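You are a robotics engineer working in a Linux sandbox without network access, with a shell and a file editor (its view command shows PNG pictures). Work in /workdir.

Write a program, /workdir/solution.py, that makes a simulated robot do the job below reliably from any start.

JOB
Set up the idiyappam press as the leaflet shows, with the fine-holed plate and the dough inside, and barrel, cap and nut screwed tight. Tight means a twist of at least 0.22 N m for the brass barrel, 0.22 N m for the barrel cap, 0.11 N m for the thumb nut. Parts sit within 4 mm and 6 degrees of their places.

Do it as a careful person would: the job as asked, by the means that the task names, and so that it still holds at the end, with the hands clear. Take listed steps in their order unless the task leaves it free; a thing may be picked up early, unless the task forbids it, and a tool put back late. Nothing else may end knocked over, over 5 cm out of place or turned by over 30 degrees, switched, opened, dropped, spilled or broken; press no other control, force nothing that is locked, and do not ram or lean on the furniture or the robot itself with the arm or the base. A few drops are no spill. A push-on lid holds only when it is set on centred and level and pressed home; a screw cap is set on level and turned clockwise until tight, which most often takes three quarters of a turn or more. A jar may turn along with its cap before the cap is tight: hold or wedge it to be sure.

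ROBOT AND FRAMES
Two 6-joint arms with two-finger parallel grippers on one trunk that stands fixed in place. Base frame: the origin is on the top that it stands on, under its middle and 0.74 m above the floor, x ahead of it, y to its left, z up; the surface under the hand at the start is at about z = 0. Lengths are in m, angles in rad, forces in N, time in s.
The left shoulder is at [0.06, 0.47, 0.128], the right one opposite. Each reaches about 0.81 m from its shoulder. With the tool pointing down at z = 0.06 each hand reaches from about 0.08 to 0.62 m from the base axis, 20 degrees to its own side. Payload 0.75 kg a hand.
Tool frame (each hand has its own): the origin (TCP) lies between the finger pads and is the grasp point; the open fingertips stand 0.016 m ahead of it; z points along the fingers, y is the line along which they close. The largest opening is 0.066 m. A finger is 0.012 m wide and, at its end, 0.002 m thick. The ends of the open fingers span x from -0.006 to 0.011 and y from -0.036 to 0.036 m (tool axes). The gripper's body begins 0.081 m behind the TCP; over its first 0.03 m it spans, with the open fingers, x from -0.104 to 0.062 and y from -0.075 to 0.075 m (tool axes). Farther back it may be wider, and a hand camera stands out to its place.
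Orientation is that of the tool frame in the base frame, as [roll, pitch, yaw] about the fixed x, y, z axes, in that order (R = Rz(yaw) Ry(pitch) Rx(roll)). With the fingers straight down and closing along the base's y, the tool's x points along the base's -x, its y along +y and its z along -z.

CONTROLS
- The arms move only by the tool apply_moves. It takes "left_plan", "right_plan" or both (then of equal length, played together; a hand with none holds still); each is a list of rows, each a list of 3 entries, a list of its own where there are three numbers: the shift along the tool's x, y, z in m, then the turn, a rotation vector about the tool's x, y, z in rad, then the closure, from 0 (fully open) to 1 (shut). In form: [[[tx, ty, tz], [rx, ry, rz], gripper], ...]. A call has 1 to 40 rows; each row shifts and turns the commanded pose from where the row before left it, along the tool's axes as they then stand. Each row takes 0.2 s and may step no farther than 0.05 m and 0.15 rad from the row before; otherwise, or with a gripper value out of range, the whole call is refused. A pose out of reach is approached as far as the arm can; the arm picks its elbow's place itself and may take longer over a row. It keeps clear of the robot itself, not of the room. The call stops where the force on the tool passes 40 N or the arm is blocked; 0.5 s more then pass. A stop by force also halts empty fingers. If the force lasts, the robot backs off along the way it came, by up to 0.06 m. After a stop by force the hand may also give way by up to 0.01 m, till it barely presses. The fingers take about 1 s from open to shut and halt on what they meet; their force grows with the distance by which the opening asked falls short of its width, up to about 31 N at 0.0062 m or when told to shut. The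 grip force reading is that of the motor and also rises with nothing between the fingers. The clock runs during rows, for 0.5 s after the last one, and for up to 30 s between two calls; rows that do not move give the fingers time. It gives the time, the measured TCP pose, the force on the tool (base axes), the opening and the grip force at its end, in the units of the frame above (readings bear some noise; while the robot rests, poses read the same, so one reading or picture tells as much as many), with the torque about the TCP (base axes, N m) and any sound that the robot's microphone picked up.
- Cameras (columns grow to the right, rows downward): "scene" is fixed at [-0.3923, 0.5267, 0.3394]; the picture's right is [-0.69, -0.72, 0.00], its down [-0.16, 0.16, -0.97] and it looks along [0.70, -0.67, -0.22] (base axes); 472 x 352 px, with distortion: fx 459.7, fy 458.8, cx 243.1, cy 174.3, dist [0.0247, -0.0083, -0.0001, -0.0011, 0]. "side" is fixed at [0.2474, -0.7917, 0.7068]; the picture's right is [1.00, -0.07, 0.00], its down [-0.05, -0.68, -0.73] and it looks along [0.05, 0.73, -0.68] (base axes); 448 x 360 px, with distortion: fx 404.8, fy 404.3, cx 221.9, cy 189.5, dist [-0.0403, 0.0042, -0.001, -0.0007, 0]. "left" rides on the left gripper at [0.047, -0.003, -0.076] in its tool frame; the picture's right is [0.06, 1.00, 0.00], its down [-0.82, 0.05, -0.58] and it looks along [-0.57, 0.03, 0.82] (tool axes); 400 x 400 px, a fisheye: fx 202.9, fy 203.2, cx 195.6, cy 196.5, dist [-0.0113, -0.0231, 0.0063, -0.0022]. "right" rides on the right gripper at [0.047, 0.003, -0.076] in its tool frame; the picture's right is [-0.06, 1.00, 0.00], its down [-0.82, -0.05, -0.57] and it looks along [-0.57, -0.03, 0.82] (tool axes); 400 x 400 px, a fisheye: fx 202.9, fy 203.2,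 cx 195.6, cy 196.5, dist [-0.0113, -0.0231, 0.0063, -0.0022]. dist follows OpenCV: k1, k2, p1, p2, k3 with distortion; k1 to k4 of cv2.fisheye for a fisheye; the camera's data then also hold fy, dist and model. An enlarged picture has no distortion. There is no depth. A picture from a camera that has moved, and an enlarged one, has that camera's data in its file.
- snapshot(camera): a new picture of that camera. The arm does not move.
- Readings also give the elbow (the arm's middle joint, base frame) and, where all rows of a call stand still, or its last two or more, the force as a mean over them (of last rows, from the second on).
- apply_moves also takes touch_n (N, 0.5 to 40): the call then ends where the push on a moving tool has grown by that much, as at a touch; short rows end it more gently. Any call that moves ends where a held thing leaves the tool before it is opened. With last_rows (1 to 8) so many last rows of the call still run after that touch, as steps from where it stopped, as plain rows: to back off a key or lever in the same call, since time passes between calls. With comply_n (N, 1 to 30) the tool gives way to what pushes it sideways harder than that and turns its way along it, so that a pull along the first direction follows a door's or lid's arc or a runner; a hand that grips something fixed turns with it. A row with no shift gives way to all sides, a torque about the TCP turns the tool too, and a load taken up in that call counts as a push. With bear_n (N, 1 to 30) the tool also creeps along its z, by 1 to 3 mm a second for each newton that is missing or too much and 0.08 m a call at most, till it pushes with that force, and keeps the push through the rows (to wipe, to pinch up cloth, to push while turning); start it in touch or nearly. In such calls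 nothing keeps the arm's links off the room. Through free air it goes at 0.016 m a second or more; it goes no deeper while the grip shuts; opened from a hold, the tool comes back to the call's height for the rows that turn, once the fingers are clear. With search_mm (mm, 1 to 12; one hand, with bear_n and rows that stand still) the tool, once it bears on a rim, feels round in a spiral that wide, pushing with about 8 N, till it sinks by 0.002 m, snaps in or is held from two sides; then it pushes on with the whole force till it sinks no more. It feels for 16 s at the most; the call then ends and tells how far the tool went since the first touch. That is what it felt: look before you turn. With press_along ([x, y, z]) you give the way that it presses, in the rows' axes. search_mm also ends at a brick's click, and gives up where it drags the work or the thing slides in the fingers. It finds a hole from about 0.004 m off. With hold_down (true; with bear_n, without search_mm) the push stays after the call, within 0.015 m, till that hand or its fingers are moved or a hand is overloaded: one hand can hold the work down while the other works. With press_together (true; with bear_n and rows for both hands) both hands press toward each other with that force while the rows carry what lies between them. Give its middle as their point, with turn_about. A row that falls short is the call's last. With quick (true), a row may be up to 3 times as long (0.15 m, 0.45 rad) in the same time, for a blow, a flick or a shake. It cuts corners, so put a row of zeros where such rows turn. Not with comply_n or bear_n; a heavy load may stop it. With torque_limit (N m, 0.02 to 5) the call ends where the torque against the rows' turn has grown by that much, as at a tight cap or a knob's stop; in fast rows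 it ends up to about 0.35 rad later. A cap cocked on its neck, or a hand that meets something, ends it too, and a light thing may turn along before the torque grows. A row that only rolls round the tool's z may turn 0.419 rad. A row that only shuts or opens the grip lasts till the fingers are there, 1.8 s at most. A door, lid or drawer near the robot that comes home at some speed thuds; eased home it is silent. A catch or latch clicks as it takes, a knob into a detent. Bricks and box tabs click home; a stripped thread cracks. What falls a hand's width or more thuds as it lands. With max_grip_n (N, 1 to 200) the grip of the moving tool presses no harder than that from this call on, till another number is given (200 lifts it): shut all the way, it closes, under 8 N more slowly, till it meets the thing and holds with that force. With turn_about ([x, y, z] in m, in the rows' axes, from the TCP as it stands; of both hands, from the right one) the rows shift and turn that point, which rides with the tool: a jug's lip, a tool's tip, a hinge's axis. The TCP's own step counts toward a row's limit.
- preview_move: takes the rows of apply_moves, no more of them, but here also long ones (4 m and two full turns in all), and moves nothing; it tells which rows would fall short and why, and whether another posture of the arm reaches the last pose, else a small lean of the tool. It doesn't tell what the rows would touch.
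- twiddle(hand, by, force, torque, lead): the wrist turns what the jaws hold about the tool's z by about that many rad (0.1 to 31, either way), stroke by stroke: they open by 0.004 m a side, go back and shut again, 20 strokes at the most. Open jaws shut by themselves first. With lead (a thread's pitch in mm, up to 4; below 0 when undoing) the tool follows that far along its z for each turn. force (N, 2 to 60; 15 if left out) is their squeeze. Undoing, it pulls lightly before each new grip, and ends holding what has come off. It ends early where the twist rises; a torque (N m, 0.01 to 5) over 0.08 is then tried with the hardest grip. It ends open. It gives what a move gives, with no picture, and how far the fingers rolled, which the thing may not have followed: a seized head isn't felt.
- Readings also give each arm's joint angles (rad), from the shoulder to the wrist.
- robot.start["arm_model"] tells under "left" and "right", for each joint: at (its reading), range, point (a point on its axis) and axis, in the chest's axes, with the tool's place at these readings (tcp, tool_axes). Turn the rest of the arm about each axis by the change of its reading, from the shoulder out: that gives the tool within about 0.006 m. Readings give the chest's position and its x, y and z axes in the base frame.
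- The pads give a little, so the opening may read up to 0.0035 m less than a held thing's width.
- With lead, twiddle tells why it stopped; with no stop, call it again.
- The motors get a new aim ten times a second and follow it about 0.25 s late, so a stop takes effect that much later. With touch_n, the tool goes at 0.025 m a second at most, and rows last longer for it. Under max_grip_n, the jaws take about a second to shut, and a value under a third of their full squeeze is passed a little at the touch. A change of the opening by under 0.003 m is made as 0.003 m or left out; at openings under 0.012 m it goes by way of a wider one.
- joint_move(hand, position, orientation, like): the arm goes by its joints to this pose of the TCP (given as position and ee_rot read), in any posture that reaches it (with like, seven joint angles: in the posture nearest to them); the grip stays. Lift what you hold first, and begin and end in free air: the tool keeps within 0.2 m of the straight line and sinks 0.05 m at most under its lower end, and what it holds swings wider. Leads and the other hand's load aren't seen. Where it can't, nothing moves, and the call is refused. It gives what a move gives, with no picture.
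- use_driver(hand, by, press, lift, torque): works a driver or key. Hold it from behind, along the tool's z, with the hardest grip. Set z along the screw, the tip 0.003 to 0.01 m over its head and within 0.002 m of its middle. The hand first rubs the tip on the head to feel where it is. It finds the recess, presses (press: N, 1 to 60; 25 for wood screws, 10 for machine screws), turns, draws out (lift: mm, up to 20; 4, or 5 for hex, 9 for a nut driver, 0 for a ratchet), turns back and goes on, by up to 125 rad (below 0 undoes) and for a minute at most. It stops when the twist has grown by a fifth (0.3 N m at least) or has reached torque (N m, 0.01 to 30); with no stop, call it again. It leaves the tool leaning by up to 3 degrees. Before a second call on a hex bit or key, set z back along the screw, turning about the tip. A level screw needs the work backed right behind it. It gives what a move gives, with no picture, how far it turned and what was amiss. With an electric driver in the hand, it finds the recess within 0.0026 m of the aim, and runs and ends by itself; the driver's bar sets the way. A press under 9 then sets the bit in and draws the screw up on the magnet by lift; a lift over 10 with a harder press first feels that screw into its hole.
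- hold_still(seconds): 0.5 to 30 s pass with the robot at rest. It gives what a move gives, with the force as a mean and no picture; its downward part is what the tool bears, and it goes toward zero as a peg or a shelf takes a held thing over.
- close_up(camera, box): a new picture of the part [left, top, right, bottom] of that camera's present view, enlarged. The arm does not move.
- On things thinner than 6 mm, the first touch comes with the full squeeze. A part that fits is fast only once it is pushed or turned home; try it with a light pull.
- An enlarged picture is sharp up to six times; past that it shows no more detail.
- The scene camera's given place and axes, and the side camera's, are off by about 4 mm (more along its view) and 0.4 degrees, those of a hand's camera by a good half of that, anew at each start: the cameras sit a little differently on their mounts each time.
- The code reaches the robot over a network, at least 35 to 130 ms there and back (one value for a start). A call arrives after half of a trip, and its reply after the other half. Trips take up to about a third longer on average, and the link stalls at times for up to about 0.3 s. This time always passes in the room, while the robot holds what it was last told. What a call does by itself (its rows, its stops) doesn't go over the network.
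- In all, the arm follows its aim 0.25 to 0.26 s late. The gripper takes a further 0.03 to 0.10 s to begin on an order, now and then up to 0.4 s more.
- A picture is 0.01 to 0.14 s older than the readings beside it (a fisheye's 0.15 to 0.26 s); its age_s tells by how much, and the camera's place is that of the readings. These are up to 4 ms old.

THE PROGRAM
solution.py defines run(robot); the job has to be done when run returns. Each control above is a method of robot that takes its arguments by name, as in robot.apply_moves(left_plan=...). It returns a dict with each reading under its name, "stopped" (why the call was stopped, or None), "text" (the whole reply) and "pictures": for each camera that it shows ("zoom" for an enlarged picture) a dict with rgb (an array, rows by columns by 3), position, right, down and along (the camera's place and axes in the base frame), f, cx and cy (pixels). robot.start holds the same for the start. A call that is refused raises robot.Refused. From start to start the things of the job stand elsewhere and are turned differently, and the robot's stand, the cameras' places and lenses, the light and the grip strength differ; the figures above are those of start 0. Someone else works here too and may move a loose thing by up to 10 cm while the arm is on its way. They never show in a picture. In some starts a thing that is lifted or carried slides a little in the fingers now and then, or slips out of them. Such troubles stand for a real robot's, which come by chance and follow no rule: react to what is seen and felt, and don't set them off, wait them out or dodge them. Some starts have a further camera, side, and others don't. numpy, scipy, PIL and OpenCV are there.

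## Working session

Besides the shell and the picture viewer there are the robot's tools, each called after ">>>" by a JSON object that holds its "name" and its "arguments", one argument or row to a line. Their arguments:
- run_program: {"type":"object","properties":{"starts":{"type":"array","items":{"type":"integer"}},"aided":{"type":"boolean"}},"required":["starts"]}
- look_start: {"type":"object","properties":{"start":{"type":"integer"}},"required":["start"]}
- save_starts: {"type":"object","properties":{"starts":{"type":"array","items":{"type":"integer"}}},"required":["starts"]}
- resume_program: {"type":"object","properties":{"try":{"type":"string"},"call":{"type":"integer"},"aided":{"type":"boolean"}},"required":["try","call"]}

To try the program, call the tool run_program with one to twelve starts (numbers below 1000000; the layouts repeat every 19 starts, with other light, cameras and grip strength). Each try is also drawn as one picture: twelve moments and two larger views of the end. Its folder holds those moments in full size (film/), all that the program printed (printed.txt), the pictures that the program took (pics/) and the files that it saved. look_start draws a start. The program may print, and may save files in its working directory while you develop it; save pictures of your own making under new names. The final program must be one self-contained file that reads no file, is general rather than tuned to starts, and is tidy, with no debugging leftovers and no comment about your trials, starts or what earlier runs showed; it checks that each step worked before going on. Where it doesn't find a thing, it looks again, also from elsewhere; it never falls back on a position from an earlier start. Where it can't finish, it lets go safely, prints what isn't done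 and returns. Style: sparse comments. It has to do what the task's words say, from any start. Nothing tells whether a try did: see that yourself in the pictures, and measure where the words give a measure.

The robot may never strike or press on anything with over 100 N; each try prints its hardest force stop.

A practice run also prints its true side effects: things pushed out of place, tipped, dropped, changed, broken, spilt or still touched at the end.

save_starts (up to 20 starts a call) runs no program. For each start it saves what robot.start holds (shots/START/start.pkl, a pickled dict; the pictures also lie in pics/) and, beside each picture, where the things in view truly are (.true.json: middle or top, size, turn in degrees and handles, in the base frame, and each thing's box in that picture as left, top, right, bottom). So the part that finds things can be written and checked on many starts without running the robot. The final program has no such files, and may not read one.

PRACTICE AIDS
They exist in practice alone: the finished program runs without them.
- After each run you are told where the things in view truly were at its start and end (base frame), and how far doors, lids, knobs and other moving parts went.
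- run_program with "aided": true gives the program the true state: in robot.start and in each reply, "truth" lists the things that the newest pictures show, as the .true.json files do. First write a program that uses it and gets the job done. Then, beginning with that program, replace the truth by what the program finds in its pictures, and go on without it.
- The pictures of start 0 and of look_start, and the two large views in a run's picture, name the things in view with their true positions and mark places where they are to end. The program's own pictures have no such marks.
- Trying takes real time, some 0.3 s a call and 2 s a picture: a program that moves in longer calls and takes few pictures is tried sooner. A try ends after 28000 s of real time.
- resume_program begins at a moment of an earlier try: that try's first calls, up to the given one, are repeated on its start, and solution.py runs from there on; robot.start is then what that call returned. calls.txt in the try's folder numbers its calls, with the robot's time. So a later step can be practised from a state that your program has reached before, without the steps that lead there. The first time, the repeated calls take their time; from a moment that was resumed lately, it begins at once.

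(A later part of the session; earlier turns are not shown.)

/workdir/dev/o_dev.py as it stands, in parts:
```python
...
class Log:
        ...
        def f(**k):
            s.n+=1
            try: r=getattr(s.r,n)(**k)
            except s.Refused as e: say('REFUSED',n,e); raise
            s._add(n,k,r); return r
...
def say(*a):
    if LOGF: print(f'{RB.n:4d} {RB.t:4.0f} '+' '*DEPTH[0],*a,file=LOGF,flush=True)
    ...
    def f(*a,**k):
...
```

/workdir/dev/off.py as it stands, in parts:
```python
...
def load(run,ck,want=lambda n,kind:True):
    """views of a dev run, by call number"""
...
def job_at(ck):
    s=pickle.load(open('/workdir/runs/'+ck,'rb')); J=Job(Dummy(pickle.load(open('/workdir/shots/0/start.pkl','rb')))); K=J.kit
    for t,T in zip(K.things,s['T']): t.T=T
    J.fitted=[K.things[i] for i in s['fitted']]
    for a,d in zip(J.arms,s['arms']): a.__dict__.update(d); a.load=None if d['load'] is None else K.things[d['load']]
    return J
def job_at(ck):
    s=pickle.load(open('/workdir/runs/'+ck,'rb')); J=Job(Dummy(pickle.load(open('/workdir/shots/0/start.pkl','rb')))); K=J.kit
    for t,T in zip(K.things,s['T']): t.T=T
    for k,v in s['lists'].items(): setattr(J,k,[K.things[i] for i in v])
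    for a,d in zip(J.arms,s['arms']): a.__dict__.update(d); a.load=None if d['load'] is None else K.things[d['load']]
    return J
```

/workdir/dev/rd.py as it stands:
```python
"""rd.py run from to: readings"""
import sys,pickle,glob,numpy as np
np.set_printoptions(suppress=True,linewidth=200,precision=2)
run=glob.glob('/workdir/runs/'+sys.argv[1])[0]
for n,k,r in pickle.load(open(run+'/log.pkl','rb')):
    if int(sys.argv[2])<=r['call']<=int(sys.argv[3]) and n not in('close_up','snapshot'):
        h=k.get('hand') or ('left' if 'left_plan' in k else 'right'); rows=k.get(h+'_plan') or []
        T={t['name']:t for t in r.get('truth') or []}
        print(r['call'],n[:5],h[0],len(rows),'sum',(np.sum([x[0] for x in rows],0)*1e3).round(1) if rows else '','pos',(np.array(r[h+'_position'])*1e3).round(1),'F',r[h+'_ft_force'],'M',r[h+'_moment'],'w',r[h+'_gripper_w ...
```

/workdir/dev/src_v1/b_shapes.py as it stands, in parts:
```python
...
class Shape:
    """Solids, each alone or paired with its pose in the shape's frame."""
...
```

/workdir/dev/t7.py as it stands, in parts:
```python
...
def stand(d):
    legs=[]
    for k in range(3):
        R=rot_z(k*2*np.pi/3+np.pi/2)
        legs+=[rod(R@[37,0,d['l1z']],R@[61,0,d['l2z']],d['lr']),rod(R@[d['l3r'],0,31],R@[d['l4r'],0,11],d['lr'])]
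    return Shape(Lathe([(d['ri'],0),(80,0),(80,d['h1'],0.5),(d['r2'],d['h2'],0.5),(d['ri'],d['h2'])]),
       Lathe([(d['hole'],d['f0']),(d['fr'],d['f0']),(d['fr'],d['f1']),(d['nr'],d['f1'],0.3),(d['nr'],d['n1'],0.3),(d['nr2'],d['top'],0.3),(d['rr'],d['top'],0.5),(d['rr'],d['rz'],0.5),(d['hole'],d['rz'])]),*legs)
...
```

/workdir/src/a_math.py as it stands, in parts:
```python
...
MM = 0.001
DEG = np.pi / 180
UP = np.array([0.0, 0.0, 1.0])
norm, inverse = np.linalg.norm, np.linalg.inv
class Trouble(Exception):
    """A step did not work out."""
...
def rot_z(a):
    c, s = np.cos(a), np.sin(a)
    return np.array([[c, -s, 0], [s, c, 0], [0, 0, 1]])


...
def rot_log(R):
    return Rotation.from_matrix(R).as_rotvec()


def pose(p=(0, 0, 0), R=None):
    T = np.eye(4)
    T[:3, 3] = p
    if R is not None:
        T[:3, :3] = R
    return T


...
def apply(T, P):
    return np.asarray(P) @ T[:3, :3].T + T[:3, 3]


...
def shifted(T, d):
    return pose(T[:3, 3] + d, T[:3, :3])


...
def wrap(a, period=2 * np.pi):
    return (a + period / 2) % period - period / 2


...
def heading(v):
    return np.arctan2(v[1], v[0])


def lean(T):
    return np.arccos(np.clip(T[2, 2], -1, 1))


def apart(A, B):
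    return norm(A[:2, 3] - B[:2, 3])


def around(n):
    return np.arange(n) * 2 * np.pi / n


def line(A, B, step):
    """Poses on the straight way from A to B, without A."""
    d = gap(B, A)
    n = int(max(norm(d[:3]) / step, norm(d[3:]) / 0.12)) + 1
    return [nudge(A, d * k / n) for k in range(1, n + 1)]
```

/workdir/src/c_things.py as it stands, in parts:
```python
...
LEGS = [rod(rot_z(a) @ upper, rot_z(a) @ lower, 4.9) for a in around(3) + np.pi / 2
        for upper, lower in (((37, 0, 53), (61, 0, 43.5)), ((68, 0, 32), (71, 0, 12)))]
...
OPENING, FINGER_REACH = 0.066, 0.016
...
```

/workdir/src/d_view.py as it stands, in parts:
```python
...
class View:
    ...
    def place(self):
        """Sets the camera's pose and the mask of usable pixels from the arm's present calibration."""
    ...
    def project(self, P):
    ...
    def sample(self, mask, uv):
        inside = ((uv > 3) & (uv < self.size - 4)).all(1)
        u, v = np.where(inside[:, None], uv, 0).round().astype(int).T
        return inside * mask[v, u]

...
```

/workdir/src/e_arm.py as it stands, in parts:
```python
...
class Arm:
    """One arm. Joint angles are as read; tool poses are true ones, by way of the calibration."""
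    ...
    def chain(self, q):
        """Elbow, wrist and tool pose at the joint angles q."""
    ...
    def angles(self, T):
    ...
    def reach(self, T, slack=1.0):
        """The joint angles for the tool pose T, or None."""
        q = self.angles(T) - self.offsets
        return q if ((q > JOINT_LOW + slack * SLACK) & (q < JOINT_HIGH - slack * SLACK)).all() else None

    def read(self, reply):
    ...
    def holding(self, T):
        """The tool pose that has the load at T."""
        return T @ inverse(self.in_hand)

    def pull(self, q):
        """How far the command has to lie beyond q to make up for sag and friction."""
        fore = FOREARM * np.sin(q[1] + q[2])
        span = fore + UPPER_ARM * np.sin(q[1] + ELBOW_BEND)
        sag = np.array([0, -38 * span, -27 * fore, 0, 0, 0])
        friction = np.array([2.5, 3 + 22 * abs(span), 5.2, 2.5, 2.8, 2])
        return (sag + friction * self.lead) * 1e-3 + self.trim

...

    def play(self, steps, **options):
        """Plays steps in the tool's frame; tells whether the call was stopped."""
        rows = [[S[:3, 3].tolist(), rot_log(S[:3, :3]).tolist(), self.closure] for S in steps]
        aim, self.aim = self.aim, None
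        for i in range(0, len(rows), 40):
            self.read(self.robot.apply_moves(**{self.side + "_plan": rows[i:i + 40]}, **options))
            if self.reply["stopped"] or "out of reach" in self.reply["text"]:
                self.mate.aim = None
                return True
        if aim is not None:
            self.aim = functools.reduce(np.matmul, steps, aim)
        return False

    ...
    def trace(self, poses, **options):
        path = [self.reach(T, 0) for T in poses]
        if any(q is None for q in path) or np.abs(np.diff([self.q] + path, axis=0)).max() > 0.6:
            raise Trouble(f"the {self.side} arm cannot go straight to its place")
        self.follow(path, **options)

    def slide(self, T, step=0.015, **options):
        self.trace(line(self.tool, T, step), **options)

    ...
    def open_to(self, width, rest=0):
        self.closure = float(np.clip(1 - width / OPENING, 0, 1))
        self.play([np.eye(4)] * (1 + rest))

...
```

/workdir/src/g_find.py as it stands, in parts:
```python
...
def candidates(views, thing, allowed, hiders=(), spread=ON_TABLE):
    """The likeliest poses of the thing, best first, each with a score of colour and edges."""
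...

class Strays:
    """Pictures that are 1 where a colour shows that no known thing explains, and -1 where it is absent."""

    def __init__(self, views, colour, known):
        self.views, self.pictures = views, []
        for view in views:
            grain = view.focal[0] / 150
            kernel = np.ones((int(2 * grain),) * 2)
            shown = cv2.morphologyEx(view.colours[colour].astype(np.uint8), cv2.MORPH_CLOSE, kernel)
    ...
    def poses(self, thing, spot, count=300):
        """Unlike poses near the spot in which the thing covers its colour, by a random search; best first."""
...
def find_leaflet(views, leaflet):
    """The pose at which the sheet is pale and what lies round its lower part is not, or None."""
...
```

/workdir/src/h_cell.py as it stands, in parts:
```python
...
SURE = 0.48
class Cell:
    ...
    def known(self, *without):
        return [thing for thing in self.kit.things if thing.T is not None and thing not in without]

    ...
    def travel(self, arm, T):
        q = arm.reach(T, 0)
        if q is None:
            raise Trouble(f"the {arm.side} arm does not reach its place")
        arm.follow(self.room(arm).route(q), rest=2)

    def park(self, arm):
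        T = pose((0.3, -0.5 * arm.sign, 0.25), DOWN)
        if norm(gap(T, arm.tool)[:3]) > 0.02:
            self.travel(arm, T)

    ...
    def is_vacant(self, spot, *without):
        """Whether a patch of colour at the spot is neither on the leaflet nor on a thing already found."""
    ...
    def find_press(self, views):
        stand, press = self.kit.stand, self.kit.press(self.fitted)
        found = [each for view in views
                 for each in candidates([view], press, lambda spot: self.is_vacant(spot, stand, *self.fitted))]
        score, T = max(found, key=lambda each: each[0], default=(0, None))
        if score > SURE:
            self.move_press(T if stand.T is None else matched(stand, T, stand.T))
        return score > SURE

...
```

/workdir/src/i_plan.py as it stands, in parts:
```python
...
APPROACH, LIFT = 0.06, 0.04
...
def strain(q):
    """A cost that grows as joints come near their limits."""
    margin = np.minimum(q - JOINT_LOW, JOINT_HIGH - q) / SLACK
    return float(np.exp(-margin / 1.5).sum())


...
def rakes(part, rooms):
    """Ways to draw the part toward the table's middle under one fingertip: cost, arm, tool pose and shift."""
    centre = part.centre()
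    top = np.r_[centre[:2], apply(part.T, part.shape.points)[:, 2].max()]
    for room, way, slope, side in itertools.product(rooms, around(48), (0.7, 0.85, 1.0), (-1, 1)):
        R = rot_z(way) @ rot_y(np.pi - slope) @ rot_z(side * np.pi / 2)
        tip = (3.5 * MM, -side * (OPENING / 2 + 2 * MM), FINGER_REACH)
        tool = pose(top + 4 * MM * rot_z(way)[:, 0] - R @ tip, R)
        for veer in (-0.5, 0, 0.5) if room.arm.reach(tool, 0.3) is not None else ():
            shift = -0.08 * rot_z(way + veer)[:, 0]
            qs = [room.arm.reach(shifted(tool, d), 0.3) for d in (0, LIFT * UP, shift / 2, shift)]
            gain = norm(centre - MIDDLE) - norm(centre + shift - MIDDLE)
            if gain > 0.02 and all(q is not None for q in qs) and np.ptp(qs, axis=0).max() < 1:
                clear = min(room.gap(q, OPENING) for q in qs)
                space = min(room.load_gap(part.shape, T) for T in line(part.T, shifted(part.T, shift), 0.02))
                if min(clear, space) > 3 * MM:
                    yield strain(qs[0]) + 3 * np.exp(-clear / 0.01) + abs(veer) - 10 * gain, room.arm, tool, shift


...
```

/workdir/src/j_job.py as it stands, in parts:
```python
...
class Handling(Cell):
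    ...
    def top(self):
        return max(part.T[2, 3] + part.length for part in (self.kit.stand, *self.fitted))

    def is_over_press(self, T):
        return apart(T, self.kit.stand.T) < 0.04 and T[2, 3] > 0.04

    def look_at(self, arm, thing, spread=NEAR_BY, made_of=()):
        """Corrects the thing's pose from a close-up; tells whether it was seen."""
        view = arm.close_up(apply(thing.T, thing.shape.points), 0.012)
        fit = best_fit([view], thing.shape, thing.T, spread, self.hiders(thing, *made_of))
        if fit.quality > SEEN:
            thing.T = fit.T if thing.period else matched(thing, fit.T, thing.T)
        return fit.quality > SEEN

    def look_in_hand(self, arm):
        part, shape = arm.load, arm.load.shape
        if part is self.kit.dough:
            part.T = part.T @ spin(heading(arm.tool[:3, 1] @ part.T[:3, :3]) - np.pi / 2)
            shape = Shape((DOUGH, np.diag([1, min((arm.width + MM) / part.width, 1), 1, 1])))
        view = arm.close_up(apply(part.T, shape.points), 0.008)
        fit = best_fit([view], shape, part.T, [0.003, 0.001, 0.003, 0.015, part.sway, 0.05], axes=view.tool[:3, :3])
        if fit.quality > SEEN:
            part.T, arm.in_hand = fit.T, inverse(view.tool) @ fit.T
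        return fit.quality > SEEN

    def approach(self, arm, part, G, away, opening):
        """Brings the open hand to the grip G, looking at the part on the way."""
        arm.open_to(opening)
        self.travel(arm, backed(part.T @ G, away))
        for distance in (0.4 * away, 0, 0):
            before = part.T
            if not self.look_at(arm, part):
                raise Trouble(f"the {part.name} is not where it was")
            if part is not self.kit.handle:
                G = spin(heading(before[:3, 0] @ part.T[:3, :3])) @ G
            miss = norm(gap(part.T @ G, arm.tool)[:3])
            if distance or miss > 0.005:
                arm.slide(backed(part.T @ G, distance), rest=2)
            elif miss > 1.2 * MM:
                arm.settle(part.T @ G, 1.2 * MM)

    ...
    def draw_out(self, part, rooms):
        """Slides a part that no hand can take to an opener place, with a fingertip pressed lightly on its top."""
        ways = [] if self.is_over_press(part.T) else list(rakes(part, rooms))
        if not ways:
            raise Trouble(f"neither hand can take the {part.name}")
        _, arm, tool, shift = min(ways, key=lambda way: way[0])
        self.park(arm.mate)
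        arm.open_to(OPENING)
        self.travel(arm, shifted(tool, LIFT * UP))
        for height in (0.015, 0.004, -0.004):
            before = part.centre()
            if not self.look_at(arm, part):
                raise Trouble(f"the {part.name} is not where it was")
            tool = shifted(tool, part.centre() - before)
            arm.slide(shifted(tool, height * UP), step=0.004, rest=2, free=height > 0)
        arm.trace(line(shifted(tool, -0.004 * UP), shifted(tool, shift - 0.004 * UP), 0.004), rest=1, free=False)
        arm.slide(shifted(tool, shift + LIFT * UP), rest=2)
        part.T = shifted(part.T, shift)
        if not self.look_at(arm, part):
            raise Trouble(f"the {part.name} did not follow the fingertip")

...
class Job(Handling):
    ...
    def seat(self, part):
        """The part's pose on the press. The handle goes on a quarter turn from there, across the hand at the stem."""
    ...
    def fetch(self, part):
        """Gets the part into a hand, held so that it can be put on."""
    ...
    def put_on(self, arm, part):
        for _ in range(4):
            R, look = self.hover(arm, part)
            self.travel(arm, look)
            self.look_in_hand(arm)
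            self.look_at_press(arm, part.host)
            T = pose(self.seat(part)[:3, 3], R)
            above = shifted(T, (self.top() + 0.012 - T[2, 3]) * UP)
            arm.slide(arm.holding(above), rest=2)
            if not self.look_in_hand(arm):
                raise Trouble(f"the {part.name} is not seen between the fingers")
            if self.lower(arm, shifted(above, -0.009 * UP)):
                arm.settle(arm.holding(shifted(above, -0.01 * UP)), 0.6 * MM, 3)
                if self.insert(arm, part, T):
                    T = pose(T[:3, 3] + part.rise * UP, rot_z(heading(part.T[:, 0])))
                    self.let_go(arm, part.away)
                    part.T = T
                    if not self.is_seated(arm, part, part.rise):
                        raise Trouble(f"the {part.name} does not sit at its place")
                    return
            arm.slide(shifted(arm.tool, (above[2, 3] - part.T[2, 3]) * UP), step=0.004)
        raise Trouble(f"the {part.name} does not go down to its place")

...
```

```bash
cd /workdir && python3 dev/rd.py 055_start62 604 616 'cross handle' 'brass plunger' 'thumb nut' | cut -c1-250; python3 dev/rd.py 055_start62 634 652 'cross handle' 'brass plunger' 'thumb nut' | cut -c1-250; python3 dev/lg.py 055_start62 600 660 | grep stroke | cut -c1-150
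```

```text
604 apply l 1 sum [ 2.6 -0.1  9. ] pos [224.3  32.4 241.3] F [0.2, 0.0, 2.4] M [0.18, 0.06, 0.04] w 0.0509 g 0.1 None ([0.218, 0.032, 0.207], 29.0, 1) ([0.218, 0.031, 0.174], 120.0, 1) ([0.218, 0.032, 0.227], 91.0, 1)
605 apply l 1 sum [0.6 0.4 0.2] pos [224.3  32.2 240.6] F [1.3, 0.1, 1.9] M [0.15, 0.05, -0.01] w 0.0509 g 0.2 None ([0.218, 0.032, 0.207], 29.0, 1) ([0.218, 0.031, 0.174], 120.0, 1) ([0.218, 0.032, 0.227], 91.0, 1)
606 apply l 1 sum [0.3 0.2 0.3] pos [224.1  31.4 236.8] F [-1.9, 6.7, -2.5] M [-0.15, -0.03, -0.03] w 0.0509 g 0.1 None ([0.218, 0.032, 0.207], 29.0, 1) ([0.218, 0.031, 0.174], 120.0, 1) ([0.218, 0.032, 0.227], 91.0, 1)
607 apply l 1 sum [ -3.6   0.7 -12.3] pos [223.6  31.5 237.2] F [1.4, -4.8, 0.1] M [0.04, 0.08, -0.02] w 0.0509 g 0.2 None ([0.218, 0.032, 0.207], 29.0, 1) ([0.218, 0.031, 0.174], 120.0, 1) ([0.218, 0.032, 0.227], 91.0, 1)
608 apply l 1 sum [-0.5 -0.7 -0.4] pos [223.5  31.4 237.6] F [1.2, -1.8, -1.4] M [0.01, 0.07, -0.01] w 0.0509 g 0.0 None ([0.218, 0.032, 0.207], 29.0, 1) ([0.218, 0.031, 0.174], 120.0, 1) ([0.218, 0.032, 0.227], 91.0, 1)
609 apply l 1 sum [-0.5 -0.7 -0.3] pos [223.5  31.6 238.1] F [0.9, -3.8, -0.8] M [0.1, 0.08, -0.03] w 0.0509 g 0.1 None ([0.218, 0.032, 0.207], 29.0, 1) ([0.218, 0.031, 0.174], 120.0, 1) ([0.218, 0.032, 0.227], 91.0, 1)
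610 apply l 1 sum [2.1 0.4 5.1] pos [223.1  31.1 238.2] F [-0.6, 0.2, 0.0] M [0.01, -0.01, 0.05] w 0.0509 g 0.1 None ([0.218, 0.032, 0.207], 29.0, 1) ([0.218, 0.031, 0.174], 120.0, 1) ([0.218, 0.032, 0.227], 91.0, 1)
611 apply l 3 sum [0. 0. 0.] pos [223.3  31.1 238.5] F [-0.4, 2.0, -0.9] M [-0.15, 0.0, -0.04] w 0.0272 g 23.8 None ([0.218, 0.032, 0.207], 29.0, 1) ([0.218, 0.031, 0.174], 120.0, 1) ([0.218, 0.032, 0.227], 91.0, 1)
612 apply l 39 sum [0.  0.  0.8] pos [224.1  31.2 239.1] F [-0.5, 2.0, 0.1] M [-0.05, -0.12, 0.0] w 0.0272 g 24.3 None ([0.217, 0.032, 0.208], 19.0, 1) ([0.217, 0.031, 0.174], 105.0, 1) ([0.217, 0.032, 0.227], 153.0, 1)
613 apply l 1 sum [ 0.8 -0.2 -1.8] pos [224.1  31.2 239.1] F [0.6, -2.1, -0.9] M [0.08, -0.14, -0.01] w 0.0272 g 24.5 None ([0.217, 0.032, 0.208], 19.0, 1) ([0.217, 0.031, 0.174], 105.0, 1) ([0.217, 0.032, 0.227], 153.0, 1)
614 apply l 1 sum [0. 0. 0.] pos [223.9  30.6 240.9] F [1.4, -3.6, 1.3] M [0.04, -0.03, 0.04] w 0.0502 g 0.0 None ([0.217, 0.031, 0.208], 19.0, 1) ([0.217, 0.031, 0.174], 105.0, 1) ([0.217, 0.031, 0.227], 153.0, 1)
615 apply l 14 sum [0. 0. 0.] pos [223.8  31.2 238.9] F [-0.1, 0.8, -2.7] M [-0.16, -0.14, 0.0] w 0.0502 g 0.0 None ([0.217, 0.031, 0.207], 19.0, 1) ([0.217, 0.031, 0.174], 105.0, 1) ([0.217, 0.031, 0.227], 153.0, 1)
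634 apply l 1 sum [ 0.2 -0.8 -0.5] pos [224.   31.7 238.4] F [1.2, -3.7, 0.0] M [0.16, -0.01, 0.04] w 0.0264 g 24.1 None ([0.218, 0.031, 0.208], 18.0, 1) ([0.217, 0.031, 0.175], 104.0, 1) ([0.217, 0.031, 0.226], -83.0, 1)
635 apply l 1 sum [0. 0. 0.] pos [224.2  31.8 238.5] F [1.3, -2.6, 0.0] M [0.0, 0.02, -0.03] w 0.0504 g 0.0 None ([0.217, 0.031, 0.208], 18.0, 1) ([0.217, 0.03, 0.174], 104.0, 1) ([0.217, 0.031, 0.226], -83.0, 1)
636 apply l 14 sum [0. 0. 0.] pos [223.6  31.7 241.2] F [1.3, -4.0, 2.3] M [0.19, 0.01, -0.01] w 0.0504 g 0.0 None ([0.217, 0.031, 0.208], 18.0, 1) ([0.217, 0.03, 0.174], 104.0, 1) ([0.217, 0.031, 0.225], -83.0, 1)
638 apply l 1 sum [2.3 1.4 9. ] pos [223.5  31.9 237.4] F [1.0, -0.7, 2.8] M [0.14, 0.12, 0.03] w 0.0504 g 0.1 None ([0.217, 0.031, 0.208], 18.0, 1) ([0.217, 0.03, 0.174], 104.0, 1) ([0.217, 0.031, 0.225], -83.0, 1)
639 apply l 1 sum [ 0.1  0.1 -0.2] pos [223.1  31.8 237.3] F [-0.6, 3.0, 0.7] M [0.08, 0.08, 0.04] w 0.0504 g 0.1 None ([0.217, 0.031, 0.207], 18.0, 1) ([0.217, 0.03, 0.174], 104.0, 1) ([0.217, 0.031, 0.225], -83.0, 1)
640 apply l 1 sum [-2.  -0.4 -7.2] pos [223.1  32.6 238.3] F [1.2, -1.2, 1.0] M [0.12, 0.08, 0.01] w 0.0504 g 0.1 None ([0.217, 0.031, 0.207], 18.0, 1) ([0.217, 0.03, 0.174], 104.0, 1) ([0.217, 0.031, 0.225], -83.0, 1)
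641 apply l 3 sum [0. 0. 0.] pos [223.2  32.6 238.4] F [0.6, -1.1, 0.2] M [0.08, 0.07, -0.02] w 0.027 g 24.1 None ([0.217, 0.031, 0.207], 18.0, 1) ([0.217, 0.03, 0.174], 104.0, 1) ([0.217, 0.031, 0.225], -83.0, 1)
642 apply l 39 sum [0.  0.  0.8] pos [222.9  31.9 238.6] F [-0.9, 1.8, 0.5] M [0.03, -0.03, -0.12] w 0.027 g 24.4 stopped in row 15 (left hand): ([0.216, 0.031, 0.208], 18.0, 1) ([0.217, 0.031, 0.174], 104.0, 1) ([0.216, 0.032, 0.225], 179.0, 1)
643 joint l 0 sum  pos [222.8  32.  237.4] F [2.4, -6.3, 8.3] M [0.2, 0.04, 0.07] w 0.027 g 23.6 None ([0.216, 0.031, 0.206], 18.0, 1) ([0.217, 0.031, 0.173], 104.0, 1) ([0.216, 0.032, 0.224], 179.0, 1)
644 apply l 1 sum [-0.6 -1.1  3. ] pos [222.8  31.5 236.4] F [1.4, -5.2, 10.1] M [0.25, 0.07, 0.0] w 0.027 g 24.0 None ([0.216, 0.031, 0.206], 18.0, 1) ([0.217, 0.031, 0.172], 104.0, 1) ([0.216, 0.031, 0.223], 179.0, 1)
645 apply l 1 sum [0. 0. 0.] pos [222.5  31.4 236. ] F [-0.2, 1.1, 0.2] M [-0.05, -0.06, 0.03] w 0.0501 g 0.0 None ([0.216, 0.031, 0.206], 18.0, 1) ([0.217, 0.031, 0.173], 104.0, 1) ([0.216, 0.031, 0.224], 179.0, 1)
646 apply l 6 sum [0. 0. 0.] pos [222.6  32.2 234.5] F [0.2, 0.0, 0.2] M [0.05, -0.05, -0.01] w 0.0501 g 0.0 None ([0.217, 0.031, 0.207], 18.0, 1) ([0.217, 0.031, 0.173], 104.0, 1) ([0.216, 0.031, 0.224], 179.0, 1)
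648 apply l 1 sum [0.8 0.6 4.8] pos [223.2  31.9 232.7] F [0.1, 0.7, 1.1] M [0.03, 0.03, 0.02] w 0.0501 g 0.0 None ([0.217, 0.031, 0.207], 18.0, 1) ([0.217, 0.031, 0.173], 104.0, 1) ([0.216, 0.031, 0.224], 179.0, 1)
649 apply l 1 sum [-1.   1.  -6.1] pos [222.5  31.4 231.8] F [-0.6, 2.0, -2.2] M [0.02, 0.03, 0.0] w 0.0501 g 0.0 None ([0.217, 0.031, 0.207], 18.0, 1) ([0.217, 0.031, 0.173], 104.0, 1) ([0.216, 0.031, 0.224], 179.0, 1)
650 apply l 1 sum [ 0.1 -0.4  0.7] pos [222.4  31.3 231.8] F [-0.4, 1.3, -0.5] M [0.04, 0.07, 0.01] w 0.0501 g 0.1 None ([0.217, 0.031, 0.207], 18.0, 1) ([0.217, 0.031, 0.173], 104.0, 1) ([0.216, 0.031, 0.224], 179.0, 1)
651 apply l 1 sum [-0.4 -0.6 -0.2] pos [221.4  31.1 231.9] F [-1.8, 3.1, -3.4] M [-0.09, -0.07, 0.01] w 0.0501 g 0.1 None ([0.217, 0.031, 0.207], 18.0, 1) ([0.217, 0.031, 0.173], 104.0, 1) ([0.216, 0.031, 0.224], 179.0, 1)
652 apply l 1 sum [-0.5 -1.7  1.6] pos [222.2  31.9 232.8] F [-1.5, 3.7, -0.8] M [-0.08, 0.04, 0.0] w 0.0501 g 0.0 None ([0.217, 0.031, 0.207], 18.0, 1) ([0.217, 0.031, 0.173], 104.0, 1) ([0.216, 0.031, 0.224], 179.0, 1)
601 953 -> stroke (5.195,False) true [0.218, 0.032, 0.228] yaw 91.0 tilt 1 z240.8
601 953 stroke left nut 5.200 0.077
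614 976 -> stroke (5.194,False) true [0.217, 0.031, 0.227] yaw 153.0 tilt 1 z241.5
614 976 stroke left nut 5.200 0.077
624 995 -> stroke (5.193,False) true [0.217, 0.032, 0.227] yaw -146.0 tilt 1 z241.6
624 995 stroke left nut 5.200 0.077
635 1016 -> stroke (5.193,False) true [0.217, 0.031, 0.226] yaw -83.0 tilt 1 z239.1
635 1016 stroke left nut 5.200 0.077
645 1032 -> stroke (1.722,True) true [0.216, 0.031, 0.224] yaw 179.0 tilt 1 z236.6
645 1032 stroke left nut 5.200 0.077
659 1046 -> stroke (0.071,True) true [0.216, 0.031, 0.224] yaw 176.0 tilt 1 z234.4
```

```bash
cd /workdir && grep -H " x " runs/055_*/log.txt | sed 's/runs.055_//; s/.log.txt//' | awk '{k=$1" "$2; if(k!=l) print; l=k}' | cut -c1-120 | grep -v "start5[03]\|start72"; echo; grep -H " x " runs/048_*/log.txt | sed 's/runs.048_//; s/.log.txt//' | awk '{k=$1" "$2; if(k!=l) print; l=k}' | cut -c1-120; sed -n 1,122p src/a_math.py | grep -n "^def \|^[A-Z]" | cut -c1-110
```

```text
start44: 104  202    x the barrel is not seen between the fingers
start44: 157  354    x the barrel is not seen between the fingers
start45:  67  140    x the stand is not where it was
start56:  68  150    x the stand is not where it was
start62: 430  648    x the handle is not where it was
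start65:  66  153    x the stand is not where it was

start38: 391  590    x the handle does not sit at its place
start40: 404  606    x the right arm was stopped on its way
start42: 426  647    x the handle does not sit at its place
start44:  70  143    x the left arm was stopped on its way
start44: 130  314    x the fine-holed plate is not where it was
start44: 185  481    x the fine-holed plate is not where it was
start44: 240  648    x the fine-holed plate is not where it was
start44: 295  816    x the fine-holed plate is not where it was
start45: 486  726    x the nut does not sit at its place
start45: 544  830    x the nut does not sit at its place
start45: 591  961   x the nut is not to be seen
start45: 639 1090   x the nut is not to be seen
start45: 687 1220   x the nut is not to be seen
start47: 394  607    x the handle is not where it was
start49: 438  650    x the right arm was stopped on its way
start49: 467  708   x neither hand can take the nut
start49: 489  774   x neither hand can take the nut
start49: 511  836   x neither hand can take the nut
start49: 533  904   x neither hand can take the nut
start50:  98  177    x the stand is not where it was
start50: 140  275    x the stand is not where it was
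start50: 183  375    x the stand is not where it was
start50: 222  465    x the left arm was stopped on its way
start52:  90  228    x the stand is not where it was
start54:  63  141    x the stand is not where it was
start54: 243  501      x the barrel is not seen on the press
start54: 553 1024    x there is no clear way for the right arm
start55:  70  144    x the left arm was stopped on its way
start55: 137  255    x the right arm was stopped on its way
start55: 354  596    x the right arm was stopped on its way
start55: 507  844    x the handle is not where it was
3:Things are found and measured by fitting their shapes to the hand cameras' pictures. Poses are 4 x 4 matrice
17:MM = 0.001
18:DEG = np.pi / 180
19:UP = np.array([0.0, 0.0, 1.0])
29:def rot_x(a):
34:def rot_y(a):
39:def rot_z(a):
44:def rot_exp(w):
48:def rot_log(R):
52:def pose(p=(0, 0, 0), R=None):
60:def spin(a):
64:def apply(T, P):
68:def nudge(T, x):
73:def gap(A, B):
78:def shifted(T, d):
82:def backed(T, distance):
86:def unit(v):
90:def wrap(a, period=2 * np.pi):
94:def swing(a, b):
102:def heading(v):
106:def lean(T):
110:def apart(A, B):
114:def around(n):
118:def line(A, B, step):
```

```bash
cd /workdir && cat dev/kin.py | head -60; grep -n "0\.012" src/j_job.py src/i_plan.py
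```

```text
"""kinematic dry run of the whole job on the saved layouts"""
import sys; sys.path.insert(0,'/workdir/dev')
exec(open('/workdir/dev/off.py').read())
OUT=[]; MING={}
def setq(a,q):
    a.q=np.array(q); a.tool=a.tool_at(a.q)
    if a.load: a.load.T=a.tool@a.in_hand
def follow(a,path,rest=0,free=True):
    J.t+=0.2*len(path)+0.7; J.n+=1
    for q in path: setq(a,q)
def play(a,steps,**k):
    J.t+=0.2*len(steps)+0.7; J.n+=1
    T=a.tool
    for S in steps: T=T@S
    q=a.angles(T)
    if abs(q[5])>3: raise Trouble('roll limit')
    setq(a,q); return False
def roll(a,angle,step,pitch=0.0,push=0.0,**k):
    J.t+=0.2*abs(angle)/step+0.7; J.n+=1
    if 'torque_limit' in k and J.left<0: angle=0.2
    q=a.q.copy(); q[5]+=a.sign*angle
    if abs(q[5])>2.98: raise Trouble('roll limit')
    setq(a,q)
    if 'torque_limit' in k:
        J.left-=angle*pitch/2/np.pi
        if J.left<0: a.reply={'stopped':'torque'}; return True
    return False
def open_to(a,w,rest=0): a.width=min(w,OPENING)
Arm.follow,Arm.play,Arm.roll,Arm.open_to=follow,play,roll,open_to
Arm.relax=lambda a:None
def close_on(J,arm,part): arm.width=part.width
Job.is_on_stem=lambda J,a:True; Arm.learn=lambda *a:None; Job.close_on=close_on; Job.look_at=lambda J,*a:True; Job.look_in_hand=lambda J,a:True
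_t=Job.tighten
def tighten(J,part): J.left=part.rise; _t(J,part)
Job.tighten=tighten
_n=next_hop
def next_hop(part,*a,**k):
    r=_n(part,*a,**k)
    if r is None: OUT.append('RAKE'); return r
    arm,G,stop=r; OUT.append(f'{arm.side[0]}{round(np.arccos(np.clip(-G[2,2],-1,1))/DEG)}'+('' if stop is None else f'>({stop[0][0,3]:.2f},{stop[0][1,3]:.2f},{lean(stop[0])/DEG:.0f})')); return r
_s=Job.screw_against
def screw_against(J,arm,limit,held,guide,way,G):
    T=pose(guide.T[:3,3],rot_z(way))@G; h=arm.mate
    OUT.append(f'[{held.name[:4]} {way/DEG:.0f} cam{T[2,0]:+.0f} sl{-T[2,2]:.2f} st{strain(h.reach(T,0)):.1f}]'); return _s(J,arm,limit,held,guide,way,G)
Job.screw_against=screw_against; Job.look_round=lambda J,*a:True
_r=Arm.roll
def roll2(a,angle,step,*x,**k):
    if step==0.08: J.kit.handle.T=J.kit.handle.T@spin(-angle); OUT.append(f'turn{angle/DEG:.0f}')
    return _r(a,angle,step,*x,**k)
Arm.roll=roll2
_h=Job.hover
def hover(J,arm,part):
    R,look=_h(J,arm,part); seat=J.seat(part); mouth=0.025*circle(1,0.3)+np.r_[seat[:2,3],J.top()]
    OUT.append(f'v{arm.sight(arm.reach(look,0),mouth):.1f}'); return R,look
Job.hover=hover
for s in map(int,sys.argv[1:]):
    J=layout(s); J.t=J.n=0; OUT.clear(); t0=time.time(); S=J.kit.stand.T
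    for a in J.arms: a.width=OPENING
    try:
        for p in J.kit.parts:
src/j_job.py:23:        view = arm.close_up(apply(thing.T, thing.shape.points), 0.012)
src/j_job.py:70:        lift = max(self.top() + 0.012 - part.T[2, 3], 0.015) if on_press else LIFT
src/j_job.py:116:            arm.slide(shifted(arm.tool, max(self.top() + 0.012 - part.T[2, 3], 0) * UP), step=0.005)
src/j_job.py:135:            if self.kit.stand.T is not None and self.room(arm).gap(arm.q, arm.width) < 0.012:
src/j_job.py:215:        goals = holds(part, T, rooms, 0.3, part.away, self.top() + 0.012 - T[2, 3], part.slant)
src/j_job.py:252:                above = shifted(tool, (self.top() + 0.012 - seat[2, 3]) * UP)
src/j_job.py:293:        view = arm.close_up(apply(handle.T, handle.shape.points), 0.012)
src/j_job.py:328:            above = shifted(T, (self.top() + 0.012 - T[2, 3]) * UP)
src/j_job.py:425:        view = arm.close_up(np.concatenate([apply(T, part.shape.points) for T in places]), 0.012)
src/i_plan.py:54:        footprint = np.unique((apply(T, part.shape.points)[:, :2] / 0.012).round(), axis=0) * 0.012
```

```bash
cd /workdir && cp -r src /tmp/src_bak5 && python3 - <<'E'
import re
def sub(f,a,b,n=1):
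    s=open(f).read(); assert s.count(a)>=1,(f,a); assert n==0 or s.count(a)==n,(f,a,s.count(a)); open(f,'w').write(s.replace(a,b))
j='src/j_job.py'
sub(j,'''    def is_over_press(self, T):''','''    def headroom(self, T):
        """How far a part at T has to rise to be carried over the press; the arm may dip as it changes its way."""
        return self.top() + (0.026 if self.top() < 0.2 else 0.016) - T[2, 3]

    def is_over_press(self, T):''')
sub(j,'max(self.top() + 0.012 - part.T[2, 3], 0.015)','max(self.headroom(part.T), 0.015)')
sub(j,'max(self.top() + 0.012 - part.T[2, 3], 0) * UP','max(self.headroom(part.T), 0) * UP')
sub(j,'self.top() + 0.012 - T[2, 3], part.slant','self.headroom(T), part.slant')
sub(j,'(self.top() + 0.012 - seat[2, 3]) * UP','self.headroom(seat) * UP')
sub(j,'''            above = shifted(T, (self.top() + 0.012 - T[2, 3]) * UP)
            arm.slide(arm.holding(above), rest=2)
''','''            above, mouth = shifted(T, self.headroom(T) * UP), shifted(T, (self.top() - T[2, 3]) * UP)
            arm.slide(arm.holding(above), step=0.01, rest=2)
''')
sub(j,'''shifted(above, -0.009 * UP)''','shifted(mouth, 3 * MM * UP)')
sub(j,'''shifted(above, -0.01 * UP)''','shifted(mouth, 2 * MM * UP)')
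# legs
sub('src/g_find.py','''class Strays:''','''def legs_heading(sights):
    """The stand's turn that puts its legs on brass; each sight is a view and the stand's place in it."""
    legs = Shape(*LEGS, grain=4).points

    def on_brass(turn):
        return sum(view.sample(view.free * (2 * view.colours["brass"] - 1), view.project(p + legs @ rot_z(turn).T)).sum()
                   for view, p in sights)

    return max(around(120)[:40], key=on_brass)


class Strays:''')
sub('src/h_cell.py','''        found = [each for view in views
                 for each in candidates([view], press, lambda spot: self.is_vacant(spot, stand, *self.fitted))]
        score, T = max(found, key=lambda each: each[0], default=(0, None))
        if score > SURE:
''','''        found = [(score, T, view) for view in views
                 for score, T in candidates([view], press, lambda spot: self.is_vacant(spot, stand, *self.fitted))[:1]]
        score, T, _ = max(found, key=lambda each: each[0], default=(0, None, None))
        if score > SURE:
            T = pose(T[:3, 3], rot_z(legs_heading([(view, S[:3, 3]) for _, S, view in found if apart(S, T) < 0.05])))
''')
E
cat > dev/t70.py <<'E'
exec(open('/workdir/dev/off.py').read())
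for run in sys.argv[1:]:
    txt=open(f'/workdir/runs/{run}/log.txt').read().split('\n')
    starts=[int(l.split()[0]) for l in txt if 'take_stock' in l and '->' not in l]; ends=[int(l.split()[0]) for l in txt if 'find_press (' in l]
    cks=sorted(int(f.split('_')[-1][:-4]) for f in glob.glob(f'/workdir/runs/{run}/ck_*.pkl')); out=[]
    for a in starts[:3]:
        b=min(e for e in ends if e>a); ck=max(c for c in cks if c<=a)
        V,K,A,log=load(run,f'{run}/ck_{ck}.pkl',lambda n,kind:a<n<=b and kind=='snapshot')
        J=job_at(f'{run}/ck_{ck}.pkl')
        if ck==0:
            for h,arm in A.items(): arm.mount=job_at(f'{run}/ck_{cks[1]}.pkl').arms[h=='right'].mount
            for v in V.values(): v.place()
        for t in J.known(J.kit.stand,J.kit.leaflet,*J.fitted): t.T=None
        if J.kit.leaflet.T is None: J.kit.leaflet.T=find_leaflet(list(V.values()),J.kit.leaflet)
        W=[t for n,k,r in log if r['call']<=b for t in r.get('truth') or [] if t['name']=='press stand'][-1]
        ok=J.find_press(list(V.values())); T=J.kit.stand.T
        out.append(f"{a}:{ok} {((T[:2,3]-W['centre'][:2])*1e3).round()} {wrap(heading(T[:,0])/DEG-W['yaw'],120):.0f}")
    print(run,*out,flush=True)
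E
(OMP_NUM_THREADS=1 python3 dev/t70.py 055_start44 055_start50 055_start53 055_start62 055_start56 048_start45 048_start49 > /tmp/a.txt 2>&1 &
OMP_NUM_THREADS=1 python3 dev/t70.py 055_start45 055_start49 055_start58 055_start60 055_start65 055_start67 055_start72 048_start54 048_start55 048_start52 > /tmp/b.txt 2>&1; wait); cat /tmp/a.txt /tmp/b.txt
```

```text
055_start44 2:True [-9. 12.] 0 114:True [ 4. -0.] 0 167:True [ 5. -0.] 0
055_start50 2:True [-4. -4.] -4 112:True [2. 1.] -1 166:True [2. 1.] -1
055_start53 2:True [  5. -15.] 0 415:True [-1.  4.] 0 461:True [-1.  4.] 0
055_start62 2:True [32. 19.] 3 432:True [9. 0.] 1
055_start56 2:True [-8. -8.] -2 70:True [-1. -1.] 2
048_start45 2:True [-8.  3.] 1 488:True [ 2. -1.] 0 546:True [ 2. -2.] 0
048_start49 2:True [8. 5.] 2 445:True [1. 1.] -1 469:True [1. 1.] -1
055_start45 2:True [-9.  3.] 1 69:True [ 2. -2.] -1
055_start49 2:True [8. 4.] 2
055_start58 2:True [ -5. -11.] -2
055_start60 2:True [-12.  17.] -1
055_start65 2:True [6. 8.] 0 68:True [-5.  0.] -1
055_start67 2:True [-6. -1.] 1
055_start72 2:True [ 9. -8.] 0 434:True [-1.  3.] 1 463:True [-1.  3.] 1
048_start54 2:True [-17.  -2.] 3 65:True [-0.  1.] 0 249:True [-0.  1.] 0
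048_start55 2:True [9. 2.] -1 77:True [-5.  0.] -1 150:True [-5.  0.] -1
048_start52 2:True [5. 3.] -4 92:True [-5. -3.] 1
```

```bash
cd /workdir && cat > /tmp/sub.py <<'E'
def sub(f,a,b,n=1):
    f='/workdir/src/'+f if '/' not in f else f
    s=open(f).read(); assert s.count(a)>=1,(f,a); assert n==0 or s.count(a)==n,(f,a,s.count(a)); open(f,'w').write(s.replace(a,b))
E
python3 - <<'E'
exec(open('/tmp/sub.py').read())
sub('e_arm.py','''    def play(self, steps, **options):
        """Plays steps in the tool's frame; tells whether the call was stopped."""
        rows = [[S[:3, 3].tolist(), rot_log(S[:3, :3]).tolist(), self.closure] for S in steps]
        aim, self.aim = self.aim, None
        for i in range(0, len(rows), 40):
            self.read(self.robot.apply_moves(**{self.side + "_plan": rows[i:i + 40]}, **options))
''','''    def plan(self, steps):
        return {self.side + "_plan": [[S[:3, 3].tolist(), rot_log(S[:3, :3]).tolist(), self.closure] for S in steps]}

    def is_allowed(self, poses):
        """Whether the robot, which keeps clear of itself by its own measure, would take the tool through the poses."""
        path = [self.angles(T) - self.offsets for T in poses]
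        aims = [self.aim] + [self.chain(q + self.pull(q))[2] for q in path]
        reply = self.robot.preview_move(**self.plan(inverse(A) @ B for A, B in zip(aims, aims[1:])))
        return "fall short" not in reply["text"]

    def play(self, steps, **options):
        """Plays steps in the tool's frame; tells whether the call was stopped."""
        aim, self.aim = self.aim, None
        for i in range(0, len(steps), 40):
            self.read(self.robot.apply_moves(**self.plan(steps[i:i + 40]), **options))
''')
sub('i_plan.py','''    """Ways to draw the part toward the table's middle under one fingertip: cost, arm, tool pose and shift."""
    centre = part.centre()
    top = np.r_[centre[:2], apply(part.T, part.shape.points)[:, 2].max()]
    for room, way, slope, side in itertools.product(rooms, around(48), (0.7, 0.85, 1.0), (-1, 1)):
''','''    """Ways to draw the part toward the table's middle under one fingertip, best first: arm, tool pose and shift."""
    centre, options = part.centre(), []
    top = np.r_[centre[:2], apply(part.T, part.shape.points)[:, 2].max()]
    for room, way, slope, side in itertools.product(rooms, around(144), np.arange(0.7, 1.2, 0.08), (-1, 1)):
''')
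sub('i_plan.py','''                    yield strain(qs[0]) + 3 * np.exp(-clear / 0.01) + abs(veer) - 10 * gain, room.arm, tool, shift
''','''                    cost = strain(qs[0]) + 3 * np.exp(-clear / 0.01) + abs(veer) - 10 * gain
                    options.append((cost, room.arm, tool, shift))
    return [option[1:] for option in sorted(options, key=lambda option: option[0])]
''')
s=open('/workdir/src/j_job.py').read()
a=s.index('        ways = [] if self.is_over_press(part.T) else list(rakes'); b=s.index('        arm.slide(shifted(tool, shift + LIFT * UP), rest=2)')
open('/workdir/src/j_job.py','w').write(s[:a]+'''        ways = [] if self.is_over_press(part.T) else rakes(part, rooms)
        if not ways:
            raise Trouble(f"neither hand can take the {part.name}")
        arm, tool, _ = ways[0]
        self.park(arm.mate)
        arm.open_to(OPENING)
        self.travel(arm, shifted(tool, LIFT * UP))
        self.see(arm, part)
        for depth, (_, tool, shift) in itertools.product((0.009, 0.006), rakes(part, [self.room(arm, part)])[:60]):
            if arm.is_allowed([shifted(tool, LIFT * UP)] + [shifted(tool, k * shift - depth * UP) for k in (0, 0.2, 1)]):
                break
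        else:
            raise Trouble(f"no fingertip gets down to the {part.name}")
        self.travel(arm, shifted(tool, LIFT * UP))
        for height in (0.015, 0.004, -0.004):
            before = part.centre()
            self.see(arm, part)
            tool = shifted(tool, part.centre() - before)
            arm.slide(shifted(tool, height * UP), step=0.004, rest=2, free=height > 0)
        arm.trace(line(shifted(tool, -0.004 * UP), shifted(tool, shift - 0.004 * UP), 0.004), rest=1, free=False)
'''+s[b:])
sub('j_job.py','''            if not self.look_at(arm, part):
                raise Trouble(f"the {part.name} is not where it was")
            if part is not''','''            self.see(arm, part)
            if part is not''')
sub('j_job.py','''    def look_in_hand(self, arm):''','''    def see(self, arm, part):
        if not self.look_at(arm, part):
            raise Trouble(f"the {part.name} is not where it was")

    def look_in_hand(self, arm):''')
E
cat > dev/o_t.py <<'E'
def run(robot,_run=run):
    global RESUME
    RESUME='/workdir/runs/055_start53/ck_407.pkl' if abs(robot.start['time_s']-617)<15 else '/workdir/runs/055_start72/ck_419.pkl'
    _run(robot)
_al=Arm.is_allowed
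def al(a,poses):
    r=_al(a,poses); T=poses[1]; say('allowed',r,f'lean {180-lean(T)/DEG:.0f} way {heading(T[:,2])/DEG:.0f} z {T[2,3]*1e3:.0f}',a.angles(T).round(2),'shift',heading(poses[-1][:3,3]-T[:3,3])/DEG); return r
Arm.is_allowed=al
def go(J):
    J.put_on(J.fetch(J.kit.nut),J.kit.nut); print('put on')
E
grep "mount nut" runs/055_start72/log.txt | head -1; python3 dev/build.py dev/o_dev.py dev/o_t.py; cat > dev/t71.py <<'E'
exec(open('/workdir/dev/off.py').read())
J=job_at('055_start53/ck_407.pkl'); p=J.kit.nut; t=time.time()
W=rakes(p,[J.room(a,p,alone=True) for a in J.arms]); print(len(W),time.time()-t)
for a,T,s in W[:16]: print(f'lean {180-lean(T)/DEG:.0f} way {heading(T[:,2])/DEG:.0f}',a.reach(T,0).round(2),round(heading(s)/DEG))
E
python3 dev/t71.py
```

```text
 419  650  == mount nut: ck_419
2137 lines
172 3.5899200439453125
lean 63 way -145 [ 1.23  0.14  2.55  0.52  1.5  -1.34] 35
lean 63 way -147 [ 1.2   0.13  2.57  0.53  1.49 -1.34] 32
lean 63 way -143 [ 1.25  0.15  2.54  0.5   1.5  -1.35] 37
lean 58 way -147 [ 1.23  0.06  2.59  0.53  1.45 -1.3 ] 32
lean 58 way -145 [ 1.25  0.07  2.58  0.51  1.45 -1.3 ] 35
lean 63 way -150 [ 1.17  0.13  2.58  0.54  1.48 -1.34] 30
lean 63 way -140 [ 1.28  0.16  2.52  0.48  1.51 -1.35] 40
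lean 58 way -150 [ 1.2   0.05  2.61  0.54  1.44 -1.3 ] 30
lean 58 way -143 [ 1.28  0.08  2.56  0.5   1.46 -1.31] 37
lean 63 way -152 [ 1.15  0.12  2.6   0.56  1.47 -1.34] 28
lean 68 way -145 [ 1.2   0.22  2.53  0.52  1.54 -1.38] 35
lean 68 way -147 [ 1.18  0.21  2.54  0.53  1.53 -1.38] 32
lean 58 way -152 [ 1.18  0.04  2.62  0.56  1.43 -1.29] 28
lean 68 way -150 [ 1.15  0.2   2.56  0.54  1.52 -1.38] 30
lean 54 way -148 [ 1.26 -0.02  2.62  0.53  1.4  -1.25] 32
lean 68 way -143 [ 1.23  0.23  2.51  0.5   1.55 -1.38] 37
```

>>> {"name": "resume_program", "arguments": {
  "try": "055_start53",
  "call": 407,
  "aided": true
}}

```text
start 53: the program ran to its end; ended at 655 s after 123 calls; force stops 0; side effects: none; picture: runs/056_start53/film.png
truly, at the start (base frame, m): press stand middle [0.186, -0.031, 0.036], turned 105.0 degrees; fine-holed plate middle [0.292, 0.232, 0.026], turned -105.0 degrees; dough roll middle [0.102, 0.309, 0.027], turned -110.0 degrees; brass plunger middle [0.185, -0.215, 0.053], turned 27.0 degrees; cross handle middle [0.258, -0.302, 0.008], turned 99.0 degrees; brass barrel middle [0.124, 0.122, 0.029], turned -6.0 degrees; barrel cap middle [0.08, -0.259, 0.012], turned -73.0 degrees; thumb nut middle [-0.005, -0.356, 0.01], turned 56.0 degrees; steel canister middle [0.54, 0.57, 0.068], turned -76.0 degrees; star plate middle [0.313, 0.309, 0.026], turned -105.0 degrees; leaflet middle [0.495, -0.085, 0.133], turned -92.0 degrees; plate rest middle [0.292, 0.232, 0.011], turned -105.0 degrees; slotted plate middle [0.272, 0.154, 0.026], turned -75.0 degrees; steel saucer middle [0.102, 0.309, 0.006], turned -110.0 degrees
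truly, at the end (base frame, m): press stand middle [0.186, -0.031, 0.036], turned 105.0 degrees; fine-holed plate middle [0.187, -0.031, 0.072], turned -15.0 degrees; dough roll middle [0.186, -0.029, 0.099], turned -31.0 degrees; brass plunger middle [0.187, -0.03, 0.173], turned 59.0 degrees; cross handle middle [0.186, -0.03, 0.207], turned 150.0 degrees; brass barrel middle [0.186, -0.031, 0.1], turned -135.0 degrees; barrel cap middle [0.186, -0.031, 0.14], turned -43.0 degrees; thumb nut middle [-0.005, -0.356, 0.01], turned 56.0 degrees; star plate middle [0.313, 0.309, 0.026], turned -105.0 degrees; steel canister middle [0.54, 0.57, 0.068], turned -76.0 degrees; plate rest middle [0.292, 0.232, 0.011], turned -105.0 degrees; steel saucer middle [0.102, 0.309, 0.006], turned -110.0 degrees; slotted plate middle [0.272, 0.154, 0.026], turned -75.0 degrees
Traceback (most recent call last):
  File "solution.py", line 2117, in run
    go(JOB)
    ~~^^^^^
  File "solution.py", line 2136, in go
    J.put_on(J.fetch(J.kit.nut),J.kit.nut); print('put on')
             ~~~~~~~^^^^^^^^^^^
  File "solution.py", line 1699, in fetch
    self.draw_out(part, rooms)
    ~~~~~~~~~~~~~^^^^^^^^^^^^^
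  File "solution.py", line 2074, in f
    try: r=g(*a,**k)
           ~^^^^^^^^
  File "solution.py", line 1578, in draw_out
    raise Trouble(f"no fingertip gets down to the {part.name}")
<run_path>.Trouble: no fingertip gets down to the nut
```

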